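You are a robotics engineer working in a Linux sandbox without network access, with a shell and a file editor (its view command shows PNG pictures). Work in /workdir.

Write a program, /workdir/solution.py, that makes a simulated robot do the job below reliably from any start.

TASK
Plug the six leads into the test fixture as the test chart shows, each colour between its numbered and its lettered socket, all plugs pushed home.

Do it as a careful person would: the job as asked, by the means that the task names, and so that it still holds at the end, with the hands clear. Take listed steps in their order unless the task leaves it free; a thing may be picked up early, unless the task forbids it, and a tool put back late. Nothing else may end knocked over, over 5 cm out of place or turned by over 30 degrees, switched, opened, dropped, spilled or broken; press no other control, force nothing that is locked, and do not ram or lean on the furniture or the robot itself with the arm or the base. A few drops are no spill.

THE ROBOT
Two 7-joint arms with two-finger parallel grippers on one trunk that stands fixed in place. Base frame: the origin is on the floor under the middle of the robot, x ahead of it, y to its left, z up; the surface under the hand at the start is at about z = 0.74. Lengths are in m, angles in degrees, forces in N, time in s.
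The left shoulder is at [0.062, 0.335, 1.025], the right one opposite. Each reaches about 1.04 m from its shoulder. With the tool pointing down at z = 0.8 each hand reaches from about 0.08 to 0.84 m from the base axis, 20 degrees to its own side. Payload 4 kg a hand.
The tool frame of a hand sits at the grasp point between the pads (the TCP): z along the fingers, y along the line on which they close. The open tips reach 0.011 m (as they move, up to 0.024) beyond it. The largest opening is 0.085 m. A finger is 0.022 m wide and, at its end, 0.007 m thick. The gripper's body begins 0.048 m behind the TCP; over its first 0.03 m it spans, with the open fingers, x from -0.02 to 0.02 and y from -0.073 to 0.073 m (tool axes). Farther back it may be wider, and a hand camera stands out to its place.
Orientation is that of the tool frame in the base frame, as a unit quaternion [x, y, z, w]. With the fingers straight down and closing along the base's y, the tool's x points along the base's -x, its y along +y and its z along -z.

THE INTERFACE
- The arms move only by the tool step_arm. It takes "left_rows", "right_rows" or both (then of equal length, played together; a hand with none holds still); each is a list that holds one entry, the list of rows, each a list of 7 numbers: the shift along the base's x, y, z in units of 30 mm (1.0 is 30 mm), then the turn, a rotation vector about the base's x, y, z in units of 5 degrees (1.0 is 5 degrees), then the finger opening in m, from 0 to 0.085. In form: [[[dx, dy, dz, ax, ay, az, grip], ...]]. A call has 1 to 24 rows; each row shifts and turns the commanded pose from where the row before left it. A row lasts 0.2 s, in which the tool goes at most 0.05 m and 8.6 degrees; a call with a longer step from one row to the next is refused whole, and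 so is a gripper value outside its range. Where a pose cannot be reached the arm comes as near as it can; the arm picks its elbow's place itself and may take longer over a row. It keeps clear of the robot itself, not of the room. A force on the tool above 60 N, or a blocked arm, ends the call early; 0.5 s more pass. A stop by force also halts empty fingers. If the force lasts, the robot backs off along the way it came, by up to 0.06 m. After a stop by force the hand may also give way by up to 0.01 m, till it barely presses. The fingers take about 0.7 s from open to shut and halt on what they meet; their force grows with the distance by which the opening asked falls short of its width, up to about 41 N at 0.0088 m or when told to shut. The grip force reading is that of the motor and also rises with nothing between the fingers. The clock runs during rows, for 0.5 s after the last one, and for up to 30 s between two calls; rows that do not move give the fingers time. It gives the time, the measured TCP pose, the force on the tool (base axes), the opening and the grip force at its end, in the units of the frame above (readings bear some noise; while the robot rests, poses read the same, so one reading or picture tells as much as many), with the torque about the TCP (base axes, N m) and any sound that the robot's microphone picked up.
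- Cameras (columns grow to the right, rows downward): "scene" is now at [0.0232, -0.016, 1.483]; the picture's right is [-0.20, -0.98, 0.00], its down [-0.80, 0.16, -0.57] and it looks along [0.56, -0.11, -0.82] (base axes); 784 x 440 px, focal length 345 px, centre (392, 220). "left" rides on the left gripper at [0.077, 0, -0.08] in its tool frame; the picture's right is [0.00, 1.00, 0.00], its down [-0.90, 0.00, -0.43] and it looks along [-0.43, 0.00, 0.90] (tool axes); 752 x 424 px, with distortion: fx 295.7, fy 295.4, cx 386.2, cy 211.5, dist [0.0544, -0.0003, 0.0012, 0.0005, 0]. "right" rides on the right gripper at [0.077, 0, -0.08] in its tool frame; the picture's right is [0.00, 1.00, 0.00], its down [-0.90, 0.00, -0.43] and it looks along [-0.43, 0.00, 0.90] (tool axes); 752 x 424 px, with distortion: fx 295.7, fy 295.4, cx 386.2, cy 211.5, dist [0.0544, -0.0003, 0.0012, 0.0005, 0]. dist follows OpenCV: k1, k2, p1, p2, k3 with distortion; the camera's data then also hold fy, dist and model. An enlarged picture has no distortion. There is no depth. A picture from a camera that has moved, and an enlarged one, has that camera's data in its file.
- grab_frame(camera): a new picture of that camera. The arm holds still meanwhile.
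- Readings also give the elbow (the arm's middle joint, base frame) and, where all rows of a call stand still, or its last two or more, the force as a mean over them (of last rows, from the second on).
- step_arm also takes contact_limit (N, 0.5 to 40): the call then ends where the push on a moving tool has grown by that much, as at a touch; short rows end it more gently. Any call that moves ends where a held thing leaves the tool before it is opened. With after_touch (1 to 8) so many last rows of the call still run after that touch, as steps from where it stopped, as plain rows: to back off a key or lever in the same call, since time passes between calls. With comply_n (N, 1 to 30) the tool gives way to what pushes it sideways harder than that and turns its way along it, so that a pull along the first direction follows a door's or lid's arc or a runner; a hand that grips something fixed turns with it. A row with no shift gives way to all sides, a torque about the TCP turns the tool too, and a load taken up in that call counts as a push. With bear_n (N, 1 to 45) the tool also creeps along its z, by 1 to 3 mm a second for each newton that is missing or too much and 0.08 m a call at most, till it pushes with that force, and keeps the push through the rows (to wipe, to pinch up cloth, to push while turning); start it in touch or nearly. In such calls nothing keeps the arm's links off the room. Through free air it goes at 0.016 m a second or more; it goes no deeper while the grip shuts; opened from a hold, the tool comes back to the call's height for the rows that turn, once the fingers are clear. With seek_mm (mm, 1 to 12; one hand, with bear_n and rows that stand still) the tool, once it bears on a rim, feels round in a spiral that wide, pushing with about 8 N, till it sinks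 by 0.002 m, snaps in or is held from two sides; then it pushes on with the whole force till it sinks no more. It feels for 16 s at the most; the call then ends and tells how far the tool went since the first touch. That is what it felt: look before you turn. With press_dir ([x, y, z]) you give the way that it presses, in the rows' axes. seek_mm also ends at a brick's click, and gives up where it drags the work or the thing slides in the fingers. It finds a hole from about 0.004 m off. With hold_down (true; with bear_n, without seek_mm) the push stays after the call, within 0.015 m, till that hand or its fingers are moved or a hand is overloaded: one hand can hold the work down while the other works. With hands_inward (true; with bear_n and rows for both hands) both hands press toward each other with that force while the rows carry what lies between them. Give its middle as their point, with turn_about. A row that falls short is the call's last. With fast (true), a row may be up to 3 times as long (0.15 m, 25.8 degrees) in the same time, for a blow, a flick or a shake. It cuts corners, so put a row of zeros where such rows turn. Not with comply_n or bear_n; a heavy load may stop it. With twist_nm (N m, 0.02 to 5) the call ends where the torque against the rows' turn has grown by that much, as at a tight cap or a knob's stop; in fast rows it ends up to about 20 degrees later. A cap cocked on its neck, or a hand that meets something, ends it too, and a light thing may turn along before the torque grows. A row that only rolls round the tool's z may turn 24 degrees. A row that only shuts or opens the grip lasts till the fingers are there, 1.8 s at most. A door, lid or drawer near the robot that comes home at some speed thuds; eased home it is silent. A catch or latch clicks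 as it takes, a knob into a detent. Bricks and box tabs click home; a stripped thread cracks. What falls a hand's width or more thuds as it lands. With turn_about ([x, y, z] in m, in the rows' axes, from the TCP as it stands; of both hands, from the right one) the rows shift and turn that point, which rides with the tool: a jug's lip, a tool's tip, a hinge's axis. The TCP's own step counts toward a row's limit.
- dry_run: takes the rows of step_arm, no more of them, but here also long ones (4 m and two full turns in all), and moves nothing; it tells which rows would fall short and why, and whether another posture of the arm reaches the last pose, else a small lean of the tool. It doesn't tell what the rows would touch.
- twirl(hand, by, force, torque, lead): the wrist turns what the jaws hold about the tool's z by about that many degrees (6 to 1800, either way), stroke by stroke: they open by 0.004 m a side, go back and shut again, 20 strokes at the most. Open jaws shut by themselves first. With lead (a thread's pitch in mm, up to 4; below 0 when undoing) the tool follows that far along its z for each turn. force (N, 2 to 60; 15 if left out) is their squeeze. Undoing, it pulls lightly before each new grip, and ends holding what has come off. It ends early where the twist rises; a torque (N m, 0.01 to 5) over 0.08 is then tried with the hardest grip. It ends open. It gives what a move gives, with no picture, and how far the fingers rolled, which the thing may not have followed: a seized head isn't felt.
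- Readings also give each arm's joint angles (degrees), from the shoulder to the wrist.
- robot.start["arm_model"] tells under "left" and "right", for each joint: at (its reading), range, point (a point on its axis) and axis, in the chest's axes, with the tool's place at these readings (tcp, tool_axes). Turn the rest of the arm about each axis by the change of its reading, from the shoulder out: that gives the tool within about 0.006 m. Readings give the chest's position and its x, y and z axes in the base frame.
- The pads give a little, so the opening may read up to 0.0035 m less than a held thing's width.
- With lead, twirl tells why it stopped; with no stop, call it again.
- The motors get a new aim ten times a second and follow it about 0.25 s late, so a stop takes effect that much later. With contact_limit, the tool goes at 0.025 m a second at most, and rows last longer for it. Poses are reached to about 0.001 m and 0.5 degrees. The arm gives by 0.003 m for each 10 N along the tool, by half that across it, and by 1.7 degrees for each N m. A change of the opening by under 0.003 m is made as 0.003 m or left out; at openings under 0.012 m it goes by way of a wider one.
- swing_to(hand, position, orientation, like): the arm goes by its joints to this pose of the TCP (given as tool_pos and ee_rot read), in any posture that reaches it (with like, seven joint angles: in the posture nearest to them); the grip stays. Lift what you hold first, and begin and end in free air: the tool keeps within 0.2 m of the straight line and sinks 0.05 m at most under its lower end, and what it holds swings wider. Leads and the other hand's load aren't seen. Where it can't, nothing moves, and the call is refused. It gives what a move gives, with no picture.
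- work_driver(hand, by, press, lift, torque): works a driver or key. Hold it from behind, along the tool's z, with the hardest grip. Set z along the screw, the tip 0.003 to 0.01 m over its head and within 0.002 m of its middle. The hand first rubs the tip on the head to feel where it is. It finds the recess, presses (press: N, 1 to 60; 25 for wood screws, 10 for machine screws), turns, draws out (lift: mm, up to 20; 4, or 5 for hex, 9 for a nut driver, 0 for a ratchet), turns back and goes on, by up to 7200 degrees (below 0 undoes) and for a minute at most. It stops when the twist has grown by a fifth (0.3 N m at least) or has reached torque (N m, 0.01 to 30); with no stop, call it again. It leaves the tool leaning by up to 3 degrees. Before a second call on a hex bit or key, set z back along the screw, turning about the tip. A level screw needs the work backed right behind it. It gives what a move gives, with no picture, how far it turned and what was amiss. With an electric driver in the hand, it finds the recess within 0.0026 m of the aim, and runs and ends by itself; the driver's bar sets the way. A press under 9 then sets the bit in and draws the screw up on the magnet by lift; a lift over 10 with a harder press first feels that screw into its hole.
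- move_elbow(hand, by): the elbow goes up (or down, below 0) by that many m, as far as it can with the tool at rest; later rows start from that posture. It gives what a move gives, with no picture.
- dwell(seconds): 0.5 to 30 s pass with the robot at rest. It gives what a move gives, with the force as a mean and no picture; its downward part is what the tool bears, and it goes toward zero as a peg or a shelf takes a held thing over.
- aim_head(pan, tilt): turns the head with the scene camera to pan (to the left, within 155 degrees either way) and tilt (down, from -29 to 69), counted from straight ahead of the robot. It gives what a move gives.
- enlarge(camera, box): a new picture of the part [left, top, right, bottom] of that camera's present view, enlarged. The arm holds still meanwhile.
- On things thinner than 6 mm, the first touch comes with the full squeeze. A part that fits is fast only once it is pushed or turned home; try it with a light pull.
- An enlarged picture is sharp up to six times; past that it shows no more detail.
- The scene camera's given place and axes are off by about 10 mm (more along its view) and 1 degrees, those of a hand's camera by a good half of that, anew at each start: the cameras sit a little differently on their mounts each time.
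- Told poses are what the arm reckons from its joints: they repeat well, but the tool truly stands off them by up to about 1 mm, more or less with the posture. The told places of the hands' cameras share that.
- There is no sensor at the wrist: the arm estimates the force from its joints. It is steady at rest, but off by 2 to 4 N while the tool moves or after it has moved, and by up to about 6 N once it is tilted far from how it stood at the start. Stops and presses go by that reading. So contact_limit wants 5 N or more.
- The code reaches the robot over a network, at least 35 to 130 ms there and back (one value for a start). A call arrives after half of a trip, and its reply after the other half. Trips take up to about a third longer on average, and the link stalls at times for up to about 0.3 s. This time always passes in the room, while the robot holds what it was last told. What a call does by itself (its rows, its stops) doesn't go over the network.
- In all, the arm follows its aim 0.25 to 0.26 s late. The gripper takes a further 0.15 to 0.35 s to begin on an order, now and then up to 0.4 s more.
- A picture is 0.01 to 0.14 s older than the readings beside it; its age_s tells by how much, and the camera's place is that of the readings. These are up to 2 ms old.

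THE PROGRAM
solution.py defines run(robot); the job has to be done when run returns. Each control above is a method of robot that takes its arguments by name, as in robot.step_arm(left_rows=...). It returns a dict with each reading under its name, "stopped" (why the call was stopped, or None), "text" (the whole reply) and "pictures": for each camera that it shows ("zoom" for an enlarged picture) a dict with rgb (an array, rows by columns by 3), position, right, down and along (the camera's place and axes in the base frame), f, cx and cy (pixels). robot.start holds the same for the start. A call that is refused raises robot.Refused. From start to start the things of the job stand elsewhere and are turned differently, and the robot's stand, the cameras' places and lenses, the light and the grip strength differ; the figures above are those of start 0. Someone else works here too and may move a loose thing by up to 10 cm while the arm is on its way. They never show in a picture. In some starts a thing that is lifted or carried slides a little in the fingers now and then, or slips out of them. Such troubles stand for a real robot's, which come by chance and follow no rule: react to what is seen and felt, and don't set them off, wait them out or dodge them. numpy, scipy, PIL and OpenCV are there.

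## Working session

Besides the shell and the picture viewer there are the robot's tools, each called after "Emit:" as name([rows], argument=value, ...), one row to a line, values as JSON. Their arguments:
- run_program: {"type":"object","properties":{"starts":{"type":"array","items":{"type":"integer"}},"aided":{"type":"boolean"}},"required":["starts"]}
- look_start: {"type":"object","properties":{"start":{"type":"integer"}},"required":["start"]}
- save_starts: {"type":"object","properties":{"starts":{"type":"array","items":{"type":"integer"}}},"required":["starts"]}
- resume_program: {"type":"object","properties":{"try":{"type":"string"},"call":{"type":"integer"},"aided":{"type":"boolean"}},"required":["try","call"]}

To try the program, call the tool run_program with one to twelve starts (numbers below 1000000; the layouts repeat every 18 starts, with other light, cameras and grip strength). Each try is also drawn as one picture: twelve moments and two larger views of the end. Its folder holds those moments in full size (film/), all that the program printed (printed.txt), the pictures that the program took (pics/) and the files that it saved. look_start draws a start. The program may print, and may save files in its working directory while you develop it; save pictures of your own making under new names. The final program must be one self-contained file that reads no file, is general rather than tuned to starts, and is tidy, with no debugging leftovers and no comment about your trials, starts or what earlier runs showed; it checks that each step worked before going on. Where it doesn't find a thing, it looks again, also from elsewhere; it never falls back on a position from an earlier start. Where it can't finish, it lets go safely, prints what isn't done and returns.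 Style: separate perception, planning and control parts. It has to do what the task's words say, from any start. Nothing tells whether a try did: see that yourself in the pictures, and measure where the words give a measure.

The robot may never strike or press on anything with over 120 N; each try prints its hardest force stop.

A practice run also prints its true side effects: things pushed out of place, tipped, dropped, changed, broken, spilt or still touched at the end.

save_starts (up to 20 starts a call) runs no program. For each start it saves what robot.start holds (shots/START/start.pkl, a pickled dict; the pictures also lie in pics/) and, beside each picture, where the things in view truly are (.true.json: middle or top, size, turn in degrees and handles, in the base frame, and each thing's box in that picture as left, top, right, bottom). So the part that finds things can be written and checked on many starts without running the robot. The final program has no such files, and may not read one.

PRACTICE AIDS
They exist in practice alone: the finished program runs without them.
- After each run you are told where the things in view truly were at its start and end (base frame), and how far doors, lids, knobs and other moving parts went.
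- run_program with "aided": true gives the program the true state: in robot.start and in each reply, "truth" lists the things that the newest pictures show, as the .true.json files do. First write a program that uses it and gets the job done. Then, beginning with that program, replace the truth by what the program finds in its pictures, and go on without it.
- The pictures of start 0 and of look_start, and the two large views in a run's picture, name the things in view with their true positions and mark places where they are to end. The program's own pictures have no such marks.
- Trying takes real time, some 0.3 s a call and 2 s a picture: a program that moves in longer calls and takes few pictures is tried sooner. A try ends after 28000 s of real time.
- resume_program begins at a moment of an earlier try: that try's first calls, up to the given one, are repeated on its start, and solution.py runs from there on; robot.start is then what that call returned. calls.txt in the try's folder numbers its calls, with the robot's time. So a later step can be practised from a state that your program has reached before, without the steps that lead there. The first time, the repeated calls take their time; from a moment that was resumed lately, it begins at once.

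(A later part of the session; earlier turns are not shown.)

Emit:
run_program(starts=[73,81,84,69,77,79,62,75,54,67,68,56], aided=false)

```text
start 73: the program ran to its end; ended at 1087 s after 630 calls; force stops 0; side effects: none; picture: runs/025_start73/film.png
truly, at the start (base frame, m): red test lead middle [0.412, 0.348, 0.743]; red two-pin plug middle [0.565, 0.318, 0.746], turned -112.0 degrees; red barrel plug middle [0.541, 0.263, 0.746], turned -112.0 degrees; white test lead middle [0.396, 0.157, 0.743]; white two-pin plug middle [0.547, 0.196, 0.746], turned -86.0 degrees; white barrel plug middle [0.549, 0.136, 0.746], turned -86.0 degrees; orange test lead middle [0.426, 0.012, 0.743]; orange two-pin plug middle [0.576, 0.053, 0.746], turned -86.0 degrees; orange barrel plug middle [0.58, -0.007, 0.746], turned -86.0 degrees; yellow test lead middle [0.432, -0.102, 0.743]; yellow two-pin plug middle [0.576, -0.046, 0.746], turned -80.0 degrees; yellow barrel plug middle [0.587, -0.105, 0.746], turned -82.0 degrees; black test lead middle [0.417, -0.164, 0.743]; black two-pin plug middle [0.571, -0.174, 0.746], turned -100.0 degrees; black barrel plug middle [0.557, -0.233, 0.746], turned -109.0 degrees; blue test lead middle [0.454, -0.249, 0.744]
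truly, at the end (base frame, m): red test lead middle [0.542, -0.053, 0.767]; red two-pin plug middle [0.664, 0.12, 0.79], turned -90.0 degrees; red barrel plug middle [0.662, -0.23, 0.79], turned -90.0 degrees; white test lead middle [0.543, 0.063, 0.761]; white two-pin plug middle [0.664, 0.165, 0.79], turned -90.0 degrees; white barrel plug middle [0.663, -0.095, 0.79], turned -91.0 degrees; orange test lead middle [0.539, -0.056, 0.757]; orange two-pin plug middle [0.664, 0.03, 0.79], turned -90.0 degrees; orange barrel plug middle [0.663, -0.185, 0.79], turned -90.0 degrees; yellow test lead middle [0.537, 0.102, 0.76]; yellow two-pin plug middle [0.664, 0.255, 0.79], turned -90.0 degrees; yellow barrel plug middle [0.663, -0.05, 0.79], turned -90.0 degrees; black test lead middle [0.544, -0.091, 0.761]; black two-pin plug middle [0.664, 0.075, 0.79], turned -90.0 degrees; black barrel plug middle [0.663, -0.275, 0.789], turned -91.0 degrees; blue test lead middle [0.542, 0.033, 0.767]
All twelve plugs are home.

start 81: the program ran to its end; ended at 1282 s after 696 calls; force stops 0; side effects: none; picture: runs/025_start81/film.png
truly, at the start (base frame, m): red test lead middle [0.424, 0.472, 0.743]; red two-pin plug middle [0.576, 0.439, 0.746], turned -113.0 degrees; red barrel plug middle [0.551, 0.384, 0.746], turned -113.0 degrees; white test lead middle [0.418, 0.209, 0.743]; white two-pin plug middle [0.551, 0.289, 0.746], turned -70.0 degrees; white barrel plug middle [0.571, 0.233, 0.746], turned -70.0 degrees; orange test lead middle [0.4, 0.101, 0.743]; orange two-pin plug middle [0.532, 0.183, 0.746], turned -69.0 degrees; orange barrel plug middle [0.552, 0.126, 0.746], turned -69.0 degrees; yellow test lead middle [0.412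, -0.05, 0.744]; yellow two-pin plug middle [0.53, 0.046, 0.746], turned -68.0 degrees; yellow barrel plug middle [0.564, -0.004, 0.746], turned -61.0 degrees; black test lead middle [0.368, -0.034, 0.745]; black two-pin plug middle [0.522, -0.081, 0.747], turned -109.0 degrees; black barrel plug middle [0.485, -0.124, 0.747], turned -124.0 degrees; blue test lead middle [0.393, -0.171, 0.743]
truly, at the end (base frame, m): red test lead middle [0.495, 0.051, 0.769]; red two-pin plug middle [0.614, 0.22, 0.79], turned -90.0 degrees; red barrel plug middle [0.613, -0.13, 0.79], turned -90.0 degrees; white test lead middle [0.495, 0.166, 0.761]; white two-pin plug middle [0.613, 0.265, 0.79], turned -90.0 degrees; white barrel plug middle [0.613, 0.005, 0.79], turned -92.0 degrees; orange test lead middle [0.526, 0.075, 0.78]; orange two-pin plug middle [0.614, 0.13, 0.79], turned -90.0 degrees; orange barrel plug middle [0.613, -0.085, 0.79], turned -91.0 degrees; yellow test lead middle [0.502, 0.204, 0.765]; yellow two-pin plug middle [0.614, 0.355, 0.79], turned -90.0 degrees; yellow barrel plug middle [0.613, 0.05, 0.79], turned -90.0 degrees; black test lead middle [0.536, 0.044, 0.779]; black two-pin plug middle [0.614, 0.175, 0.79], turned -90.0 degrees; black barrel plug middle [0.613, -0.174, 0.79], turned -94.0 degrees; blue test lead middle [0.537, 0.137, 0.788]
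black two-pin plug: it has moved
All twelve plugs are home.

start 84: the program ran to its end; ended at 1384 s after 753 calls; force stops 0; side effects: none; picture: runs/025_start84/film.png
truly, at the start (base frame, m): red test lead middle [0.479, 0.257, 0.744]; red two-pin plug middle [0.594, 0.363, 0.746], turned -61.0 degrees; red barrel plug middle [0.622, 0.312, 0.746], turned -61.0 degrees; white test lead middle [0.459, 0.238, 0.744]; white two-pin plug middle [0.611, 0.234, 0.747], turned -107.0 degrees; white barrel plug middle [0.604, 0.175, 0.746], turned -103.0 degrees; orange test lead middle [0.442, -0.017, 0.743]; orange two-pin plug middle [0.578, 0.058, 0.746], turned -72.0 degrees; orange barrel plug middle [0.596, 0.001, 0.746], turned -72.0 degrees; yellow test lead middle [0.454, -0.116, 0.743]; yellow two-pin plug middle [0.594, -0.05, 0.746], turned -74.0 degrees; yellow barrel plug middle [0.608, -0.108, 0.746], turned -77.0 degrees; black test lead middle [0.42, -0.162, 0.744]; black two-pin plug middle [0.576, -0.149, 0.747], turned -92.0 degrees; black barrel plug middle [0.567, -0.204, 0.746], turned -100.0 degrees; blue test lead middle [0.409, -0.242, 0.743]
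truly, at the end (base frame, m): red test lead middle [0.546, -0.044, 0.765]; red two-pin plug middle [0.664, 0.12, 0.79], turned -90.0 degrees; red barrel plug middle [0.663, -0.23, 0.789], turned -91.0 degrees; white test lead middle [0.529, 0.05, 0.758]; white two-pin plug middle [0.664, 0.165, 0.79], turned -90.0 degrees; white barrel plug middle [0.662, -0.095, 0.79], turned -92.0 degrees; orange test lead middle [0.53, -0.054, 0.758]; orange two-pin plug middle [0.664, 0.03, 0.79], turned -90.0 degrees; orange barrel plug middle [0.662, -0.185, 0.79], turned -91.0 degrees; yellow test lead middle [0.54, 0.082, 0.761]; yellow two-pin plug middle [0.664, 0.255, 0.79], turned -89.0 degrees; yellow barrel plug middle [0.663, -0.05, 0.79], turned -90.0 degrees; black test lead middle [0.556, -0.077, 0.764]; black two-pin plug middle [0.664, 0.075, 0.79], turned 90.0 degrees; black barrel plug middle [0.663, -0.275, 0.79], turned -91.0 degrees; blue test lead middle [0.559, 0.009, 0.77]
All twelve plugs are home.

start 69: the program ran to its end; ended at 1479 s after 789 calls; force stops 0; side effects: none; picture: runs/025_start69/film.png
truly, at the start (base frame, m): red test lead middle [0.395, 0.33, 0.743]; red two-pin plug middle [0.54, 0.273, 0.746], turned -122.0 degrees; red barrel plug middle [0.507, 0.223, 0.746], turned -122.0 degrees; white test lead middle [0.424, 0.153, 0.743]; white two-pin plug middle [0.58, 0.157, 0.746], turned -100.0 degrees; white barrel plug middle [0.569, 0.098, 0.746], turned -100.0 degrees; orange test lead middle [0.419, 0.028, 0.743]; orange two-pin plug middle [0.571, 0.056, 0.746], turned -91.0 degrees; orange barrel plug middle [0.57, -0.004, 0.746], turned -91.0 degrees; yellow test lead middle [0.424,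 -0.156, 0.744]; yellow two-pin plug middle [0.566, -0.092, 0.746], turned -75.0 degrees; yellow barrel plug middle [0.578, -0.149, 0.746], turned -76.0 degrees; black test lead middle [0.386, -0.181, 0.744]; black two-pin plug middle [0.545, -0.209, 0.747], turned -107.0 degrees; black barrel plug middle [0.512, -0.26, 0.746], turned -106.0 degrees; blue test lead middle [0.427, -0.304, 0.743]
truly, at the end (base frame, m): red test lead middle [0.493, -0.102, 0.766]; red two-pin plug middle [0.614, 0.07, 0.79], turned -90.0 degrees; red barrel plug middle [0.613, -0.28, 0.79], turned -90.0 degrees; white test lead middle [0.485, 0.005, 0.758]; white two-pin plug middle [0.614, 0.115, 0.79], turned -90.0 degrees; white barrel plug middle [0.613, -0.145, 0.79], turned -91.0 degrees; orange test lead middle [0.518, -0.053, 0.763]; orange two-pin plug middle [0.614, -0.02, 0.79], turned -91.0 degrees; orange barrel plug middle [0.613, -0.235, 0.79], turned -90.0 degrees; yellow test lead middle [0.505, 0.006, 0.763]; yellow two-pin plug middle [0.613, 0.204, 0.79], turned -89.0 degrees; yellow barrel plug middle [0.612, -0.1, 0.789], turned -89.0 degrees; black test lead middle [0.511, -0.125, 0.763]; black two-pin plug middle [0.614, 0.025, 0.79], turned -90.0 degrees; black barrel plug middle [0.613, -0.325, 0.79], turned -92.0 degrees; blue test lead middle [0.493, -0.016, 0.766]
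black barrel plug: the fingers came down on something
black barrel plug: the fingers came down on something
black barrel plug: the fingers came down on something
black barrel plug: the fingers came down on something
All twelve plugs are home.

start 77: the program ran to its end; ended at 1265 s after 695 calls; force stops 0; side effects: none; picture: runs/025_start77/film.png
truly, at the start (base frame, m): red test lead middle [0.475, 0.394, 0.743]; red two-pin plug middle [0.626, 0.36, 0.746], turned -114.0 degrees; red barrel plug middle [0.601, 0.305, 0.746], turned -114.0 degrees; white test lead middle [0.476, 0.205, 0.743]; white two-pin plug middle [0.63, 0.18, 0.746], turned -111.0 degrees; white barrel plug middle [0.608, 0.124, 0.746], turned -111.0 degrees; orange test lead middle [0.455, 0.048, 0.743]; orange two-pin plug middle [0.609, 0.067, 0.746], turned -94.0 degrees; orange barrel plug middle [0.604, 0.007, 0.746], turned -94.0 degrees; yellow test lead middle [0.427, -0.038, 0.743]; yellow two-pin plug middle [0.582, -0.045, 0.746], turned -104.0 degrees; yellow barrel plug middle [0.567, -0.103, 0.746], turned -104.0 degrees; black test lead middle [0.326, -0.088, 0.739]; black two-pin plug middle [0.491, -0.064, 0.747], turned -85.0 degrees; black barrel plug middle [0.458, -0.089, 0.746], turned -72.0 degrees; blue test lead middle [0.466, -0.201, 0.743]
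truly, at the end (base frame, m): red test lead middle [0.546, -0.043, 0.765]; red two-pin plug middle [0.664, 0.12, 0.79], turned -90.0 degrees; red barrel plug middle [0.663, -0.23, 0.79], turned -91.0 degrees; white test lead middle [0.531, 0.043, 0.757]; white two-pin plug middle [0.664, 0.165, 0.79], turned -90.0 degrees; white barrel plug middle [0.663, -0.095, 0.79], turned -90.0 degrees; orange test lead middle [0.537, -0.045, 0.758]; orange two-pin plug middle [0.664, 0.03, 0.79], turned -90.0 degrees; orange barrel plug middle [0.663, -0.185, 0.79], turned -92.0 degrees; yellow test lead middle [0.559, 0.058, 0.761]; yellow two-pin plug middle [0.664, 0.255, 0.79], turned -89.0 degrees; yellow barrel plug middle [0.663, -0.051, 0.79], turned -88.0 degrees; black test lead middle [0.552, -0.076, 0.763]; black two-pin plug middle [0.664, 0.075, 0.79], turned -90.0 degrees; black barrel plug middle [0.663, -0.275, 0.79], turned -92.0 degrees; blue test lead middle [0.554, 0.011, 0.767]
blue two-pin plug: the fingers shut to 13.3 mm
blue two-pin plug: the fingers shut to 0.0 mm
All twelve plugs are home.

start 79: the program ran to its end; ended at 1138 s after 630 calls; force stops 0; side effects: none; picture: runs/025_start79/film.png
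truly, at the start (base frame, m): red test lead middle [0.456, 0.296, 0.743]; red two-pin plug middle [0.611, 0.29, 0.746], turned -104.0 degrees; red barrel plug middle [0.596, 0.231, 0.746], turned -104.0 degrees; white test lead middle [0.493, 0.118, 0.743]; white two-pin plug middle [0.633, 0.188, 0.746], turned -76.0 degrees; white barrel plug middle [0.647, 0.131, 0.746], turned -76.0 degrees; orange test lead middle [0.519, 0.093, 0.745]; orange two-pin plug middle [0.684, 0.075, 0.746], turned -103.0 degrees; orange barrel plug middle [0.643, 0.023, 0.746], turned -100.0 degrees; yellow test lead middle [0.525, -0.092, 0.743]; yellow two-pin plug middle [0.667, -0.046, 0.746], turned -74.0 degrees; yellow barrel plug middle [0.683, -0.103, 0.746], turned -74.0 degrees; black test lead middle [0.427, -0.102, 0.742]; black two-pin plug middle [0.58, -0.073, 0.746], turned -90.0 degrees; black barrel plug middle [0.579, -0.133, 0.746], turned -90.0 degrees; blue test lead middle [0.528, -0.246, 0.743]
truly, at the end (base frame, m): red test lead middle [0.592, -0.052, 0.772]; red two-pin plug middle [0.714, 0.12, 0.79], turned -90.0 degrees; red barrel plug middle [0.713, -0.23, 0.789], turned -90.0 degrees; white test lead middle [0.578, 0.038, 0.76]; white two-pin plug middle [0.714, 0.165, 0.79], turned -90.0 degrees; white barrel plug middle [0.713, -0.095, 0.79], turned -90.0 degrees; orange test lead middle [0.588, -0.061, 0.765]; orange two-pin plug middle [0.714, 0.03, 0.79], turned -90.0 degrees; orange barrel plug middle [0.712, -0.185, 0.789], turned -91.0 degrees; yellow test lead middle [0.614, 0.055, 0.766]; yellow two-pin plug middle [0.714, 0.255, 0.79], turned -90.0 degrees; yellow barrel plug middle [0.713, -0.05, 0.79], turned -89.0 degrees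; black test lead middle [0.606, -0.073, 0.763]; black two-pin plug middle [0.714, 0.075, 0.79], turned -90.0 degrees; black barrel plug middle [0.713, -0.275, 0.79], turned -91.0 degrees; blue test lead middle [0.609, 0.012, 0.768]
All twelve plugs are home.

start 62: the program ran to its end; ended at 1644 s after 833 calls; force stops 0; side effects: none; picture: runs/025_start62/film.png
truly, at the start (base frame, m): red test lead middle [0.416, 0.25, 0.743]; red two-pin plug middle [0.571, 0.246, 0.746], turned -102.0 degrees; red barrel plug middle [0.557, 0.188, 0.746], turned -102.0 degrees; white test lead middle [0.388, 0.133, 0.743]; white two-pin plug middle [0.543, 0.13, 0.746], turned -102.0 degrees; white barrel plug middle [0.53, 0.072, 0.746], turned -102.0 degrees; orange test lead middle [0.392, -0.093, 0.745]; orange two-pin plug middle [0.525, -0.004, 0.746], turned -67.0 degrees; orange barrel plug middle [0.535, -0.055, 0.746], turned -69.0 degrees; yellow test lead middle [0.377, -0.109, 0.743]; yellow two-pin plug middle [0.535, -0.13, 0.746], turned -105.0 degrees; yellow barrel plug middle [0.507, -0.184, 0.746], turned -102.0 degrees; black test lead middle [0.431, -0.28, 0.743]; black two-pin plug middle [0.578, -0.229, 0.746], turned -82.0 degrees; black barrel plug middle [0.586, -0.289, 0.746], turned -82.0 degrees; blue test lead middle [0.399, -0.45, 0.743]
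truly, at the end (base frame, m): red test lead middle [0.493, -0.154, 0.765]; red two-pin plug middle [0.614, 0.02, 0.79], turned -90.0 degrees; red barrel plug middle [0.613, -0.33, 0.79], turned -91.0 degrees; white test lead middle [0.478, -0.063, 0.759]; white two-pin plug middle [0.614, 0.065, 0.79], turned -90.0 degrees; white barrel plug middle [0.613, -0.195, 0.79], turned -91.0 degrees; orange test lead middle [0.478, -0.151, 0.76]; orange two-pin plug middle [0.614, -0.07, 0.79], turned -90.0 degrees; orange barrel plug middle [0.612, -0.284, 0.79], turned -92.0 degrees; yellow test lead middle [0.493, -0.184, 0.751]; yellow two-pin plug middle [0.613, -0.122, 0.746], turned -16.0 degrees; yellow barrel plug middle [0.613, -0.15, 0.79], turned -90.0 degrees; black test lead middle [0.501, -0.219, 0.765]; black two-pin plug middle [0.614, -0.025, 0.79], turned -90.0 degrees; black barrel plug middle [0.613, -0.375, 0.789], turned -90.0 degrees; blue test lead middle [0.493, -0.069, 0.765]
yellow two-pin plug: there is no way to take it
yellow two-pin plug: there is no way to take it
yellow two-pin plug: there is no way to take it
yellow two-pin plug: there is no way to take it
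yellow two-pin plug: there is no way to take it
yellow two-pin plug: there is no way to take it
yellow two-pin plug: there is no way to take it
yellow two-pin plug: there is no way to take it
yellow two-pin plug: there is no way to take it
yellow two-pin plug: there is no way to take it
yellow two-pin plug: there is no way to take it
yellow two-pin plug: there is no way to take it
yellow two-pin plug: there is no way to take it
yellow two-pin plug: there is no way to take it
yellow two-pin plug: there is no way to take it
yellow two-pin plug: there is no way to take it
yellow two-pin plug: there is no way to take it
yellow two-pin plug: there is no way to take it
yellow two-pin plug: there is no way to take it
yellow two-pin plug: there is no way to take it
Not plugged in: yellow two-pin

start 75: the program ran to its end; ended at 1295 s after 690 calls; force stops 0; side effects: none; picture: runs/025_start75/film.png
truly, at the start (base frame, m): red test lead middle [0.274, 0.308, 0.744]; red two-pin plug middle [0.407, 0.403, 0.746], turned -63.0 degrees; red barrel plug middle [0.412, 0.347, 0.746], turned -59.0 degrees; white test lead middle [0.341, 0.263, 0.743]; white two-pin plug middle [0.49, 0.301, 0.746], turned -87.0 degrees; white barrel plug middle [0.496, 0.241, 0.746], turned -91.0 degrees; orange test lead middle [0.317, 0.215, 0.744]; orange two-pin plug middle [0.466, 0.176, 0.746], turned -113.0 degrees; orange barrel plug middle [0.445, 0.126, 0.746], turned -119.0 degrees; yellow test lead middle [0.344, 0.009, 0.743]; yellow two-pin plug middle [0.486, 0.073, 0.746], turned -77.0 degrees; yellow barrel plug middle [0.499, 0.014, 0.746], turned -77.0 degrees; black test lead middle [0.328, -0.134, 0.744]; black two-pin plug middle [0.47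, -0.073, 0.746], turned -82.0 degrees; black barrel plug middle [0.484, -0.131, 0.746], turned -82.0 degrees; blue test lead middle [0.331, -0.186, 0.744]
truly, at the end (base frame, m): red test lead middle [0.459, 0.067, 0.782]; red two-pin plug middle [0.564, 0.22, 0.79], turned -90.0 degrees; red barrel plug middle [0.563, -0.13, 0.79], turned -90.0 degrees; white test lead middle [0.461, 0.111, 0.78]; white two-pin plug middle [0.564, 0.265, 0.79], turned -90.0 degrees; white barrel plug middle [0.563, 0.005, 0.79], turned -91.0 degrees; orange test lead middle [0.426, 0.034, 0.757]; orange two-pin plug middle [0.564, 0.13, 0.79], turned -90.0 degrees; orange barrel plug middle [0.563, -0.085, 0.79], turned -91.0 degrees; yellow test lead middle [0.459, 0.173, 0.773]; yellow two-pin plug middle [0.564, 0.355, 0.79], turned -90.0 degrees; yellow barrel plug middle [0.563, 0.05, 0.79], turned -90.0 degrees; black test lead middle [0.446, -0.004, 0.761]; black two-pin plug middle [0.564, 0.175, 0.79], turned -90.0 degrees; black barrel plug middle [0.563, -0.175, 0.79], turned -91.0 degrees; blue test lead middle [0.443, 0.133, 0.766]
red barrel plug: it has moved
All twelve plugs are home.

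start 54: the program ran to its end; ended at 1122 s after 598 calls; force stops 0; side effects: none; picture: runs/025_start54/film.png
truly, at the start (base frame, m): red test lead middle [0.412, 0.153, 0.742]; red two-pin plug middle [0.555, 0.213, 0.746], turned -78.0 degrees; red barrel plug middle [0.566, 0.154, 0.746], turned -78.0 degrees; white test lead middle [0.445, 0.043, 0.744]; white two-pin plug middle [0.597, 0.088, 0.746], turned -86.0 degrees; white barrel plug middle [0.597, 0.028, 0.747], turned -84.0 degrees; orange test lead middle [0.504, -0.007, 0.743]; orange two-pin plug middle [0.657, -0.025, 0.746], turned -103.0 degrees; orange barrel plug middle [0.64, -0.082, 0.746], turned -108.0 degrees; yellow test lead middle [0.515, -0.246, 0.743]; yellow two-pin plug middle [0.642, -0.156, 0.746], turned -66.0 degrees; yellow barrel plug middle [0.666, -0.212, 0.746], turned -66.0 degrees; black test lead middle [0.395, -0.239, 0.741]; black two-pin plug middle [0.537, -0.177, 0.746], turned -77.0 degrees; black barrel plug middle [0.55, -0.236, 0.746], turned -77.0 degrees; blue test lead middle [0.515, -0.369, 0.743]
truly, at the end (base frame, m): red test lead middle [0.592, -0.153, 0.767]; red two-pin plug middle [0.714, 0.02, 0.79], turned -90.0 degrees; red barrel plug middle [0.713, -0.33, 0.79], turned -90.0 degrees; white test lead middle [0.577, -0.065, 0.761]; white two-pin plug middle [0.714, 0.065, 0.79], turned -90.0 degrees; white barrel plug middle [0.713, -0.195, 0.79], turned -91.0 degrees; orange test lead middle [0.573, -0.174, 0.758]; orange two-pin plug middle [0.714, -0.07, 0.79], turned -90.0 degrees; orange barrel plug middle [0.713, -0.285, 0.79], turned -91.0 degrees; yellow test lead middle [0.608, -0.043, 0.765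]; yellow two-pin plug middle [0.714, 0.155, 0.79], turned -90.0 degrees; yellow barrel plug middle [0.712, -0.15, 0.79], turned -89.0 degrees; black test lead middle [0.602, -0.172, 0.763]; black two-pin plug middle [0.714, -0.025, 0.79], turned -90.0 degrees; black barrel plug middle [0.713, -0.375, 0.79], turned -91.0 degrees; blue test lead middle [0.593, -0.067, 0.766]
All twelve plugs are home.

start 67: the program ran to its end; ended at 1140 s after 625 calls; force stops 0; side effects: none; picture: runs/025_start67/film.png
truly, at the start (base frame, m): red test lead middle [0.281, 0.149, 0.742]; red two-pin plug middle [0.413, 0.23, 0.746], turned -70.0 degrees; red barrel plug middle [0.433, 0.174, 0.746], turned -70.0 degrees; white test lead middle [0.366, 0.205, 0.746]; white two-pin plug middle [0.517, 0.183, 0.746], turned -108.0 degrees; white barrel plug middle [0.497, 0.126, 0.746], turned -108.0 degrees; orange test lead middle [0.308, 0.031, 0.744]; orange two-pin plug middle [0.441, 0.076, 0.746], turned -94.0 degrees; orange barrel plug middle [0.475, 0.004, 0.747], turned -93.0 degrees; yellow test lead middle [0.364, -0.01, 0.743]; yellow two-pin plug middle [0.514, -0.045, 0.746], turned -116.0 degrees; yellow barrel plug middle [0.489, -0.1, 0.746], turned -111.0 degrees; black test lead middle [0.307, -0.252, 0.744]; black two-pin plug middle [0.427, -0.153, 0.746], turned -63.0 degrees; black barrel plug middle [0.455, -0.205, 0.747], turned -66.0 degrees; blue test lead middle [0.313, -0.234, 0.744]
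truly, at the end (base frame, m): red test lead middle [0.443, -0.054, 0.766]; red two-pin plug middle [0.564, 0.12, 0.79], turned -90.0 degrees; red barrel plug middle [0.563, -0.23, 0.79], turned -91.0 degrees; white test lead middle [0.426, 0.039, 0.76]; white two-pin plug middle [0.564, 0.165, 0.79], turned -90.0 degrees; white barrel plug middle [0.563, -0.095, 0.79], turned -91.0 degrees; orange test lead middle [0.423, -0.071, 0.758]; orange two-pin plug middle [0.564, 0.03, 0.79], turned -90.0 degrees; orange barrel plug middle [0.563, -0.185, 0.79], turned -90.0 degrees; yellow test lead middle [0.455, 0.066, 0.765]; yellow two-pin plug middle [0.563, 0.255, 0.79], turned -90.0 degrees; yellow barrel plug middle [0.563, -0.05, 0.79], turned -90.0 degrees; black test lead middle [0.456, -0.066, 0.766]; black two-pin plug middle [0.564, 0.075, 0.79], turned -91.0 degrees; black barrel plug middle [0.563, -0.275, 0.79], turned -92.0 degrees; blue test lead middle [0.442, 0.033, 0.767]
All twelve plugs are home.

start 68: the program ran to its end; ended at 1042 s after 569 calls; force stops 0; side effects: none; picture: runs/025_start68/film.png
truly, at the start (base frame, m): red test lead middle [0.363, 0.294, 0.742]; red two-pin plug middle [0.517, 0.317, 0.746], turned -93.0 degrees; red barrel plug middle [0.513, 0.257, 0.746], turned -93.0 degrees; white test lead middle [0.474, 0.207, 0.743]; white two-pin plug middle [0.629, 0.211, 0.746], turned -100.0 degrees; white barrel plug middle [0.618, 0.152, 0.746], turned -100.0 degrees; orange test lead middle [0.476, 0.068, 0.743]; orange two-pin plug middle [0.631, 0.06, 0.746], turned -104.0 degrees; orange barrel plug middle [0.616, 0.002, 0.746], turned -104.0 degrees; yellow test lead middle [0.441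, -0.132, 0.743]; yellow two-pin plug middle [0.581, -0.064, 0.746], turned -76.0 degrees; yellow barrel plug middle [0.596, -0.123, 0.746], turned -76.0 degrees; black test lead middle [0.429, -0.236, 0.743]; black two-pin plug middle [0.569, -0.17, 0.746], turned -73.0 degrees; black barrel plug middle [0.582, -0.226, 0.746], turned -84.0 degrees; blue test lead middle [0.457, -0.293, 0.743]
truly, at the end (base frame, m): red test lead middle [0.543, -0.051, 0.767]; red two-pin plug middle [0.664, 0.12, 0.79], turned -90.0 degrees; red barrel plug middle [0.663, -0.23, 0.79], turned -90.0 degrees; white test lead middle [0.538, 0.059, 0.759]; white two-pin plug middle [0.664, 0.165, 0.79], turned -90.0 degrees; white barrel plug middle [0.662, -0.095, 0.79], turned -91.0 degrees; orange test lead middle [0.54, -0.038, 0.758]; orange two-pin plug middle [0.663, 0.03, 0.79], turned -90.0 degrees; orange barrel plug middle [0.662, -0.185, 0.79], turned -92.0 degrees; yellow test lead middle [0.547, 0.067, 0.763]; yellow two-pin plug middle [0.664, 0.255, 0.79], turned -90.0 degrees; yellow barrel plug middle [0.663, -0.051, 0.79], turned -88.0 degrees; black test lead middle [0.582, -0.064, 0.775]; black two-pin plug middle [0.664, 0.075, 0.79], turned -90.0 degrees; black barrel plug middle [0.662, -0.274, 0.79], turned -93.0 degrees; blue test lead middle [0.575, 0.029, 0.786]
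All twelve plugs are home.

start 56: the program ran to its end; ended at 1092 s after 588 calls; force stops 0; side effects: none; picture: runs/025_start56/film.png
truly, at the start (base frame, m): red test lead middle [0.351, 0.268, 0.743]; red two-pin plug middle [0.482, 0.351, 0.746], turned -67.0 degrees; red barrel plug middle [0.504, 0.295, 0.746], turned -67.0 degrees; white test lead middle [0.427, 0.189, 0.743]; white two-pin plug middle [0.578, 0.23, 0.746], turned -87.0 degrees; white barrel plug middle [0.579, 0.17, 0.746], turned -87.0 degrees; orange test lead middle [0.382, 0.075, 0.743]; orange two-pin plug middle [0.535, 0.104, 0.746], turned -90.0 degrees; orange barrel plug middle [0.534, 0.044, 0.746], turned -90.0 degrees; yellow test lead middle [0.41, -0.017, 0.743]; yellow two-pin plug middle [0.565, -0.006, 0.746], turned -97.0 degrees; yellow barrel plug middle [0.557, -0.066, 0.746], turned -97.0 degrees; black test lead middle [0.339, -0.152, 0.743]; black two-pin plug middle [0.489, -0.113, 0.746], turned -86.0 degrees; black barrel plug middle [0.492, -0.173, 0.746], turned -86.0 degrees; blue test lead middle [0.427, -0.215, 0.743]
truly, at the end (base frame, m): red test lead middle [0.493, -0.004, 0.765]; red two-pin plug middle [0.613, 0.17, 0.79], turned -90.0 degrees; red barrel plug middle [0.613, -0.18, 0.79], turned -91.0 degrees; white test lead middle [0.487, 0.102, 0.76]; white two-pin plug middle [0.614, 0.215, 0.79], turned -90.0 degrees; white barrel plug middle [0.613, -0.045, 0.79], turned -90.0 degrees; orange test lead middle [0.474, -0.03, 0.757]; orange two-pin plug middle [0.614, 0.08, 0.79], turned -90.0 degrees; orange barrel plug middle [0.613, -0.135, 0.79], turned -91.0 degrees; yellow test lead middle [0.507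, 0.141, 0.764]; yellow two-pin plug middle [0.613, 0.305, 0.79], turned -90.0 degrees; yellow barrel plug middle [0.612, 0.0, 0.79], turned -91.0 degrees; black test lead middle [0.493, -0.047, 0.764]; black two-pin plug middle [0.614, 0.125, 0.79], turned -90.0 degrees; black barrel plug middle [0.612, -0.225, 0.79], turned -91.0 degrees; blue test lead middle [0.494, 0.079, 0.765]
All twelve plugs are home.
```

```bash
cd /workdir; python3 dev/turns.py 025 2>&1 | cut -c1-900 | head -60
```

```text
54: kB yB oB oT kT wB wT 7.yT:e+ 8.bT:As 9.bT:AR bB bT 12.rB:AR rT rB
56: yB oB oT wT 4.yT:s 5.yT:e+ wB 7.bT:AR bB bT 10.kT:e+ kB 12.rB:AR rT rB
62: kB yB oB oT wB wT 6.yT:!tti 7.yT:!tti 8.rB:AR rT 10.yT:!tti kT rB 13.bT:AR 14.yT:!tti bB bT 17.yT:!tti 18.yT:!tti 19.yT:!tti 20.yT:!tti 21.yT:!tti 22.yT:!tti 23.yT:!tti 24.yT:!tti 25.yT:!tti 26.yT:!tti 27.yT:!tti 28.yT:!tti 29.yT:!tti 30.yT:!tti 31.yT:!tti 32.yT:!tti
67: oB oT yB kB wT 5.kT:e+ wB 7.rB:AR 8.yT:s yT 10.rT:k+ rB 12.bT:AR bB bT
68: wT oT yT yB kB kT oB 7.wB:e+ 8.bT:AR bB 10.bT:e+ 11.rB:AR rT rB
69: yB oT wB wT 4.yT:ek+ 5.kB:!dos 6.kB:!dos 7.kB:e!dos 8.kB:e!dos kT 10.bT:AR bB bT 13.kB:R 14.kB:-P+ 15.oB:eR 16.oB:p-22+ 17.rB:AR rT rB
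73: wT yB oB oT 4.yT:R yT wB kB 8.kT:e+ 9.bT:AR bB bT 12.rB:AR rT rB
75: oT wT yT oB 4.yB:eT 5.yB:k+ kB 7.kT:e+ wB 9.rB:AR rT 11.rB:s 12.rB:e!ihm 13.rB:e+ 14.bT:As 15.bT:AR bB bT
77: wT oT kT kB yT yB oB 7.wB:e+ 8.bT:AR 9.bB:e+ 10.bT:p-22r-37p-22r20!t1m 11.bT:p-15r-48p-16r-39!t0m 12.rB:AR rT rB 15.bT:p-31r-31R 16.bT:r-56r-56H+
79: kB oB oT 3.kT:e+ yB wB wT 7.yT:e+ 8.bT:AR 9.bB:e+ 10.bT:r-62r-62Hk+ 11.rB:AR rT rB
81: yB 1.kB:e+ wT oB oT 5.yT:R yT 7.kT:e!ihm 8.kT:s kT bB wB 12.bT:R 13.bT:r-70r-65H+ 14.rB:AR rT rB
84: kB yB oB oT wT 5.yT:R yT 7.kT:R 8.kT:p-19r90H+ 9.wB:ek-P+ 10.rB:AR rT 12.rB:k+ 13.bT:AR bB 15.bT:r-42r-43H+
```

```bash
cd /workdir && cat src/55_grasp.py
```

```text
# ======================================================================================
# Planning: grasps and places
# ======================================================================================

TRAVEL_HEIGHT = 0.085  # of the finger tips over the bench: above the cords of seated plugs
SKIM_HEIGHT = 0.005  # lifted so far, a plug passes over cords that lie flat and under those that do not
OVER_THE_PLUG = 0.0135
CROSSING = 0.05  # a plug that passes its partner by more than this twists the lead into a loop
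HAND_TIERS = np.array([  # height over the tips, extent ahead, behind, and to each side of the opening
    [0.000, 0.011, 0.011, 0.007], [0.012, 0.011, 0.011, 0.014], [0.036, 0.011, 0.011, 0.020],
    [0.037, 0.0195, 0.0195, 0.022], [0.070, 0.020, 0.020, 0.058], [0.085, 0.022, 0.100, 0.060],
    [0.110, 0.040, 0.105, 0.060]])
SLANTS = [  # place along the plug, angle to it, pitch, roll, opening
    (-0.026, 0, 0, 10, 0.014), (-0.026, 0, 0, 19, 0.014), (-0.03, 30, 20, 8, 0.022), (-0.03, 45, 35, 0, 0.027),
    (-0.03, 45, 35, 10, 0.027), (-0.033, 55, 50, 0, 0.03), (-0.033, 55, 50, 18, 0.03)]


@dataclass(frozen=True, eq=False)
class Grasp:
    pose: Frame
    opening: float  # on the way down
    widths: tuple  # between which the fingers should come to rest
    cost: float
    entry: tuple = (0.0, 0.0, 0.0)  # from where the fingers come in, brushing aside what they meet
    by_cord: bool = False

    @property
    def landing(self):
        return self.pose.shifted(self.entry)

    @property
    def ploughs(self):
        return 0 < self.entry[2] < OVER_THE_PLUG


def off_the_bench(pose, opening, bench_z):
    """The pose drawn back along its fingers as far as it takes to keep their tips above the bench."""
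    half = opening / 2 + FINGER_THICKNESS
    lowest = pose.outer(box_part((-FINGER_HALF_WIDTH, FINGER_HALF_WIDTH), (-half, half), (0,)))[:, 2].min()
    return pose.shifted(max(bench_z + 0.0005 - lowest, 0) / pose.axes[2, 2] * pose.axes[:, 2])


def grasp_at(plug, along, pitch, lift, gap, cost, turn=0.0):
    """A grasp `along` a plug's axis from the middle of its body, the tips `lift` over its underside."""
    on_body = along + FINGER_HALF_WIDTH > -BODY_HALF_LENGTH
    width, height = (BODY_WIDTH[plug.kind], 2 * BODY_HALF_HEIGHT)[::-1 if plug.on_edge else 1]
    lean = wrap(2 * plug.frame.roll - 180 * plug.on_edge) / 2
    frame = replace(plug.frame, roll=np.clip(lean, -25, 25) * on_body)
    askew = np.radians(abs(lean - frame.roll))
    across = width * np.cos(askew) + height * np.sin(askew) if on_body else 0.009
    tips = np.array([along, 0.0, lift + FINGER_HALF_WIDTH * np.sin(np.radians(abs(pitch))) - height / 2])
    widths = (width - 0.002, width + 0.0015) if on_body else (0.001, 0.0105)
    return Grasp(frame.carry(Frame(tips, turn, pitch)), across + 2 * gap, widths, cost)


def plugging_grasps(plug):
    """Grasps that leave the fingers clear of the fixture when the plug is home."""
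    def firm(pitch, back, lift):
        if plug.kind == TWO_PIN:
            return pitch < 15 or (pitch < 20 and back < 0.005) or back + lift < 0.002
        return back < 0.005 and (pitch < 5 or lift < 0.002 and pitch < 15 or back + lift < 0.002 and pitch < 20)

    return [grasp_at(plug, along - back, pitch, lift, gap, cost + 1200 * back + 1500 * lift - 1200 * gap)
            for (pitch, along, cost), back, lift, gap
            in product([(12, -0.005, 0), (19, -0.004, 2), (26, -0.003, 8), (3, -0.0095, 6)],
                       (0.0, 0.004, 0.0075), (0.001, 0.0045), (0.005, 0.0025)) if firm(pitch, back, lift)]


def giving_grasps(plug):
    """Grasps on the front of a plug that stands on its edge; they leave the rest of it for the other hand."""
    return [grasp_at(plug, 0.014, pitch, lift, gap, 1000 * (abs(lift - 0.002) - gap), turn)
            for (pitch, turn), lift, gap in product([(-10, 0), (10, 180)], (0.002, 0.005), (0.005, 0.0025))]


def receiving_grasp(plug):
    return grasp_at(plug, -0.007, 12, 0.0, 0.007, 0.0)


def pressing_grasps(plug):
    """Grasps for a plug that is already set into its socket, where the fingers can reach right past it."""
    return [grasp_at(plug, -0.006, pitch, -0.004, 0.005, 0.0) for pitch in (12, 19, 26, 33)]


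def shoulder_grasps(plug):
    """Grasps on the sleeve of a plug that is set into its socket; they push on the back of its body."""
    return [grasp_at(plug, -0.0275, pitch, 0.0015 - 0.00038 * pitch, 0.007, 0.0) for pitch in (5, 12, 19, 26)]


def shifting_grasps(plug):
    """Grasps that are good enough to move a plug about, by its body or its sleeve."""
    return [grasp_at(plug, along, pitch, lift, gap,
                     100 * abs(along + 0.003) + 0.1 * abs(pitch) + 1000 * (lift - gap) + turn / 30, turn)
            for along, pitch, lift, gap, turn in product((0.014, 0.006, -0.003, -0.016, -0.028),
                                                         (0, 15, 30, -15), (0.0006, 0.0045), (0.005, 0.0025), (0, 180))
            if lift < 0.002 or pitch == 0]


def cord_grasps(cord):
    """Grasps for drawing a plug along by its cord."""
    return [Grasp(Frame(frame.origin - 0.006 * UP, frame.yaw + turn, pitch), 0.008 + 2 * gap, (0.001, 0.0055),
                  6 + index + 0.1 * abs(pitch) + 0.1 * abs(frame.pitch) - 1000 * gap + turn / 30, by_cord=True)
            for (index, frame), pitch, gap, turn in product(enumerate(cord), (0, 15), (0.005, 0.0025), (0, 180))]


def slanting_grasps(plug):
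    """Grasps behind a plug that lies along the fixture; the hand leans away from it, and may cross the cord at an angle."""
    return [Grasp(Frame(plug.frame.outer([along, 0, 0]) - 0.004 * UP, plug.frame.yaw + side * slant + turn, pitch, side * roll)
                  .carry(Frame(np.array([0.00018 * pitch, 0.0, 0.0]))), opening, (0.001, 0.0105), 12 + 0.3 * slant + 0.2 * pitch,
                  by_cord=True)
            for (along, slant, pitch, roll, opening), side, turn in product(SLANTS, (1, -1), (0, 180))]


def snag_area(pose, opening, tops):
    """How many square mm of other things the fingers would pinch or, counted for less, come down on."""
    x, y, z = Frame(pose.origin, pose.yaw).inner(tops).T
    slope = np.tan(np.radians(pose.pitch))
    lean = np.minimum(z, 0.035) * slope
    met = ((np.abs(x + lean / 2) < FINGER_HALF_WIDTH + 0.001 + np.abs(lean) / 2) & (z > x * slope)
           & (np.abs(y) < opening / 2 + FINGER_THICKNESS + 0.001))
    trodden = (np.abs(y) > opening / 2 + 0.001) & (z < 0.004)
    return (met * np.where(trodden, 0.25, 1.0)).sum()


def hand_meets(pose, opening, points, margin=0.003):
    """How many of these points lie within the hand."""
    x, y, z = pose.inner(points).T
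    ahead, behind, aside = (np.interp(z + margin, HAND_TIERS[:, 0], extent) + margin for extent in HAND_TIERS.T[1:])
    return ((z > -margin) & (x < ahead) & (x > -behind) & (np.abs(y) < opening / 2 + aside)).sum()


def shoved_inward(grasp, points):
    """How many of the points that ploughing fingers meet first would be pushed toward the plug instead of away from it."""
    x, y, _ = Frame(grasp.pose.origin, bearing(grasp.entry)).inner(points).T
    outward = np.abs(y) - grasp.opening / 2 - FINGER_THICKNESS / 2
    met = (x > -FINGER_HALF_WIDTH) & (x < np.hypot(*grasp.entry[:2])) & (np.abs(outward) < FINGER_THICKNESS / 2 + 0.001)
    return (met & (x > x[met].max(initial=-1.0) - 0.004) & (outward < 0.001)).sum()


def hindrance(grasp, clutter):
    """The snag area of a grasp, with the way in that it takes."""
    def descent(pose, tops):
        return snag_area(pose, grasp.opening, tops) + 4 * hand_meets(pose, grasp.opening, clutter.solids, 0.0)

    landing = descent(grasp.landing, clutter.tops)
    if not any(grasp.entry):
        return landing
    low = clutter.tops[clutter.tops[:, 2] < grasp.landing.origin[2] + 0.011]
    if not grasp.ploughs:
        return landing + descent(grasp.pose, low)
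    brushed = sum(descent(grasp.pose.shifted(t * np.array(grasp.entry)), clutter.tops) for t in (0.0, 0.5))
    return landing + 0.025 * brushed + 3 * shoved_inward(grasp, clutter.solids) + shoved_inward(grasp, low)


def entries(grasp):
    """A grasp as reached from any side over the plug's top, or low along the plug so that the fingers plough their way."""
    high = [(shift + OVER_THE_PLUG * UP, 8) for shift in level_shifts((0.012, 0.024, 0.036), 8)]
    low = [(axes(grasp.pose.yaw) @ shift + 0.001 * UP, 10) for shift in level_shifts((0.014, 0.024, 0.034, 0.044), 2)
           if grasp.widths[0] > 2 * CORD_RADIUS]
    return [replace(grasp, entry=tuple(entry), cost=grasp.cost + cost + 200 * np.hypot(*entry[:2])) for entry, cost in high + low]


def level_shifts(lengths, count):
    return [length * axes(yaw)[:, 0] for length in lengths for yaw in np.arange(count) * 360 / count]


class Planner:
    """Decides which hand takes a plug, how, and where to."""

    def __init__(self, reach, fixture, chart, seated):
        self.reach, self.fixture, self.chart, self.seated = reach, fixture, chart, seated
        self.bench = bench_frame(fixture)

    def raised(self, pose, height=TRAVEL_HEIGHT):
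        return replace(pose, origin=np.r_[pose.origin[:2], self.bench.origin[2] + height])

    def seat(self, name, x=HOME_X):
        """A plug's frame in line with its socket, within the fixture's frame."""
        return Frame(np.array([x, SOCKET_Y[self.chart[name]], 0.0]))

    def set_in(self, name, fixture):
        """A plug as it stands in its socket before it is pushed home."""
        return Plug(*name, fixture.carry(self.seat(name, PROUD_X)))

    def showing_pose(self, hand, name):
        """A pose before a plug's socket in which the hand's camera has the mat behind the plug."""
        poses = [self.raised(self.fixture.carry(replace(self.seat(name, x), pitch=pitch)))
                 for x, pitch in ((-0.145, 0.0), (-0.18, 4.0), (-0.22, 9.0))]
        return next((pose for pose in poses if self.reach[hand].allows(pose)), poses[-1])

    def obstacles(self):
        """Points of the fixture and of the seated plugs, with the space under them."""
        ys = np.arange(-FIXTURE_HALF_WIDTH - 0.02, FIXTURE_HALF_WIDTH + 0.021, 0.006)
        parts = [box_part((0.0,), ys, np.arange(0.0, FIXTURE_HEIGHT + 0.005, 0.008)),
                 box_part(np.arange(0.0, FIXTURE_DEPTH, 0.015), ys[::3], (0.06, FIXTURE_HEIGHT + 0.005))]
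        parts += [box_part(np.arange(-0.032, 0, 0.008), self.seat(name).origin[1] + np.array([-0.009, 0.0, 0.009]),
                           np.arange(0.002, 0.06, 0.008)) for name in self.seated]
        return self.bench.outer(np.vstack(parts))

    def workable(self, hand, grasps):
        """Those of the grasps that a hand can come down to, with the wrist wound as it has to be."""
        reach, obstacles = self.reach[hand], self.obstacles()
        for grasp in grasps:
            grasp = replace(grasp, pose=reach.wound(off_the_bench(grasp.pose, grasp.opening, self.bench.origin[2])))
            if (reach.allows(grasp.pose, self.raised(grasp.pose), self.raised(grasp.landing))
                    and not any(hand_meets(pose, grasp.opening, obstacles) for pose in (grasp.pose, grasp.landing))):
                yield grasp

    def meeting(self, hand):
        """Where a plug changes hands: its frame as if it lay flat in this hand, which leans to its own side."""
        return self.bench.carry(Frame(np.array([-0.13, 0.0, 0.15]), roll=-45.0 * SIDE[hand]))

    def giving_pose(self, hand, held):
        return self.reach[hand].wound(self.meeting(hand).carry(replace(held.frame, roll=0.0).inverse))

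    def taking_grasp(self, hand, name):
        grasp = receiving_grasp(Plug(*name, Frame(np.zeros(3))))
        return replace(grasp, pose=self.meeting(hand).carry(grasp.pose))

    def ways_in(self, hand, plug, grasps=None):
        """The grasps with which a hand can take a plug to its socket or, if it stands on its edge, to the other hand."""
        set_in = self.set_in(plug.name, self.fixture)
        if plug.on_edge and not any(self.ways_in(OTHER[hand], set_in, [receiving_grasp(set_in)])):
            return
        for grasp in self.workable(hand, grasps or (giving_grasps if plug.on_edge else plugging_grasps)(plug)):
            held = as_held(plug, grasp.pose)
            home = self.fixture.carry(self.seat(plug.name)).carry(held.frame.inverse)
            goals = [self.giving_pose(hand, held)] if plug.on_edge else [home.shifted(0.02 * self.fixture.axes[:, 0]), self.raised(home)]
            if abs(grasp.pose.yaw - goals[0].yaw) < 185 and self.reach[hand].allows(*goals):
                yield grasp

    def ways_to_shift(self, hand, plug, clutter):
        """The grasps with which a hand can move a plug; dearer if the wrist is wound too far to turn it toward the fixture."""
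        upright = [replace(grasp, cost=grasp.cost + 15 * (abs(grasp.pose.yaw - wrap(plug.frame.yaw)) > 270))
                   for grasp in self.workable(hand, shifting_grasps(plug))]
        cramped = self.fixture.inner(plug.frame.origin)[0] > -0.1 and len(upright) < 20
        return upright + list(self.workable(hand, cord_grasps(clutter.cord) + (slanting_grasps(plug) if cramped else [])))

    def hands_for(self, plug, only_shifting=False):
        """The hands that can do something with a plug: those that can plug it in, else those best placed to shift it."""
        def strain(hand, *frames):
            return sum(np.linalg.norm(self.reach[hand].span(frame)) for frame in frames)

        able = [hand for hand in HANDS if not only_shifting and any(self.ways_in(hand, plug))]
        if able:
            return sorted(able, key=lambda hand: strain(hand, plug.frame, self.fixture.carry(self.seat(plug.name))))
        level = Frame(plug.frame.origin, plug.frame.yaw)
        strains = {hand: strain(hand, level) + abs(self.reach[hand].wound(level).yaw) / 600
                   - any(self.workable(hand, shifting_grasps(plug))) for hand in HANDS}
        return [hand for hand in sorted(strains, key=strains.get) if strains[hand] < min(strains.values()) + 0.15]

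    def freest(self, hand, grasps, clutter, tried):
        """The grasp that other things hinder least and that is unlike those `tried` in vain; None if there is none."""
        def trouble(grasp):
            alike = sum(np.linalg.norm([grasp.pose.origin - old.pose.origin, grasp.landing.origin - old.landing.origin]) < 0.012
                        for old in tried)
            ploughs_again = grasp.ploughs and any(old.ploughs for old in tried[-2:])
            return grasp.cost + hindrance(grasp, clutter) + 12 * alike + 100 * ploughs_again

        grasps = list(grasps)
        if all(trouble(grasp) > grasp.cost + 5 for grasp in grasps):
            grasps += [entering for grasp in grasps for entering in entries(grasp)]
        return next(self.workable(hand, sorted(grasps, key=trouble)), None)

    def way_out(self, hand, plug, grasp, clutter, to_stay):
        """Where the hand skims with a gripped plug: from under other cords and, if it is to stay there, well clear of all."""
        skimming = replace(grasp, pose=grasp.pose.shifted(SKIM_HEIGHT * UP), entry=(0.0, 0.0, 0.0))
        over = clutter.tops[clutter.tops[:, 2] > plug.frame.origin[2] + 0.004]
        ahead = axes(bearing(plug.frame.origin - grasp.pose.origin) if grasp.by_cord else plug.frame.yaw)[:, 0]
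        room = 0.08 + 0.02 * (ahead @ self.fixture.axes[:, 1]) ** 2  # that the hand needs before the fixture

        def depth(shift):
            return self.fixture.inner(plug.frame.origin + shift)[0]

        def possible(shift):
            back_the_way_in = shift @ grasp.entry >= 0.7 * np.linalg.norm(shift) * np.hypot(*grasp.entry[:2])
            return depth(shift) <= max(depth(0.0), -0.05) and (shift @ ahead <= 0 if grasp.by_cord else back_the_way_in)

        def trouble(shift):
            x, y, _ = Frame(plug.frame.origin + shift, plug.frame.yaw).inner(clutter.tops if to_stay else over).T
            near = ramp(np.abs(x + 0.003), 0.036, 0.016) * ramp(np.abs(y), 0.036 if to_stay else 0.016, 0.008)
            brushed = np.mean([snag_area(skimming.pose.shifted(t * shift), grasp.widths[1], over) for t in (0.3, 0.65, 1.0)])
            return near.sum() + brushed + 600 * np.linalg.norm(shift + 0.015 * ahead) + 5000 * to_stay * max(depth(shift) + room, 0)

        shifts = filter(possible, level_shifts(np.arange(0.025 if to_stay else 0.005, 0.07, 0.01), 16))
        ends = (replace(skimming, pose=skimming.pose.shifted(shift)) for shift in sorted(shifts, key=trouble))
        return next(self.workable(hand, ends), skimming).pose

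    def haul(self, name, layout):
        """The hand, the grasp and the path with which a cord is lifted off the bench's edge and laid along it."""
        grasps = [Grasp(frame.shifted(-BODY_HALF_HEIGHT * UP), 0.03, (0.001, 0.0105), 0.0) for frame in layout.overhang(name[0])]
        for hand in sorted(HANDS, key=lambda hand: SIDE[hand] * self.seat(name).origin[1]):
            for grasp, (inward, turn) in product(self.workable(hand, grasps), ((0.09, 90), (0.15, 90), (0.15, 0))):
                y = self.bench.inner(grasp.pose.origin)[1]
                path = [self.bench.carry(Frame(np.array([layout.mat_edge + inward, y + SIDE[hand] * aside, z]), SIDE[hand] * turn))
                        for aside, z in ((-0.03, 0.2), (0.07, 0.02))]
                if self.reach[hand].allows(*path):
                    return hand, grasp, path
        raise Setback("there is no way to take it")

    def overlap(self, plug, places):
        """How far a plug at these places would lie on the wrong side of its partner's socket."""
        own, other = (self.seat(name).origin[1] for name in (plug.name, plug.partner))
        return (self.fixture.inner(places)[..., 1] - other) * np.sign(other - own)

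    def in_the_way(self, plug, layout):
        """Whether a plug's partner would have to cross it, and there is room to lay it out of the way."""
        if self.overlap(plug, plug.frame.origin) < CROSSING:
            return False
        place = next(self.resting_places(plug, layout)).origin
        return self.overlap(plug, place) < 0 and layout.room_at(plug.colour, [[place]]).item() > 0.02

    def other_end(self, plug, layout):
        """Where the other end of a plug's lead is; as far as that is not known, beside the plug."""
        if plug.partner in self.seated:
            return self.fixture.outer(self.seat(plug.partner).origin)
        return layout.plugs.get(plug.partner, plug).frame.origin

    def resting_places(self, plug, layout, least_move=0.0):
        """Frames for laying a plug down, the freest and nearest first, each heading as the cord will trail there."""
        places = self.bench.outer(box_part(np.arange(layout.mat_edge + 0.05, -0.085, 0.01), np.arange(-0.42, 0.42, 0.01),
                                           (BODY_HALF_HEIGHT,)))
        other = self.other_end(plug, layout)
        bend = layout.bend(plug, other)
        moves, apart, to_go = (np.linalg.norm((places - point)[:, :2], axis=1) for point
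                               in (plug.frame.origin, other, self.fixture.outer(self.seat(plug.name, -0.11).origin)))
        kink = wrap(plug.frame.yaw - bearing(plug.frame.origin - bend))
        headings = bearing((places - bend).T) + kink * np.exp(-moves / 0.1)
        room = layout.room_at(plug.colour, np.linspace(places, bend, 28)[:-3])
        cost = (moves + 5 * np.maximum(least_move - moves, 0) + 0.3 * to_go - 15 * np.minimum(room[0], 0.04)
                + np.linspace(0.15, 0.06, len(room)) @ ramp(room, 0.012, 0.0)
                + 3 * np.maximum(apart - 0.75 * CORD_LENGTH, 0) + 10 * np.maximum(0.06 - apart, 0)
                + 10 * np.maximum(self.overlap(plug, places) + 0.07, 0))
        return (Frame(places[index], headings[index]) for index in np.argsort(cost))

    def resting_pose(self, hand, plug, grasp, places, tip_over):
        """The hand pose that lays a held plug on the first of these places from which it can be plugged in.

        A plug that stands on its edge is rolled by `tip_over`, so that it falls flat unless its cord twists it back.
        """
        def layings(place):
            for most in (80, 60, 40, 20, 0):
                laid = Frame(place.origin, self.fixture.yaw + np.clip(wrap(place.yaw - self.fixture.yaw), -most, most))
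                pose = replace(laid, roll=(90 + tip_over) * plug.on_edge).carry(hold)
                for laying in self.workable(hand, [replace(grasp, pose=pose, entry=(0.0, 0.0, 0.0))]):
                    if abs(laying.pose.yaw - grasp.pose.yaw - (laid.yaw - wrap(plug.frame.yaw))) < 90:
                        yield laid, laying.pose

        hold, places = plug.frame.relate(grasp.pose), list(places)
        for spring_back, choices, headings in ((0.7, places, 1), (0.1, places[:500:5], 5)):
            for place in choices:
                for laid, pose in islice(layings(place), headings):
                    yaw = laid.yaw + spring_back * wrap(place.yaw - laid.yaw)
                    if all(self.surely_pluggable(replace(plug, frame=replace(laid, yaw=yaw, roll=roll)))
                           for roll in {0.0, 90.0 * plug.on_edge}):
                        return pose
        return next((pose for place in places for _, pose in layings(place)), None)

    def surely_pluggable(self, plug):
        """Whether a plug could be plugged in from here even if its cord pulled it aside a little."""
        def pluggable(hand, stray):
            return any(self.ways_in(hand, stray, None if stray.on_edge else [grasp_at(stray, -0.005, 19, 0.001, 0.005, 0)]))

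        level = replace(plug.frame, roll=0.0)
        strays = [replace(plug, frame=level.carry(Frame(np.array([0.0, y, 0.0]), 500 * y, 0.0, plug.frame.roll))) for y in (-0.025, 0.025)]
        return any(all(pluggable(hand, stray) for stray in strays) for hand in HANDS)
```

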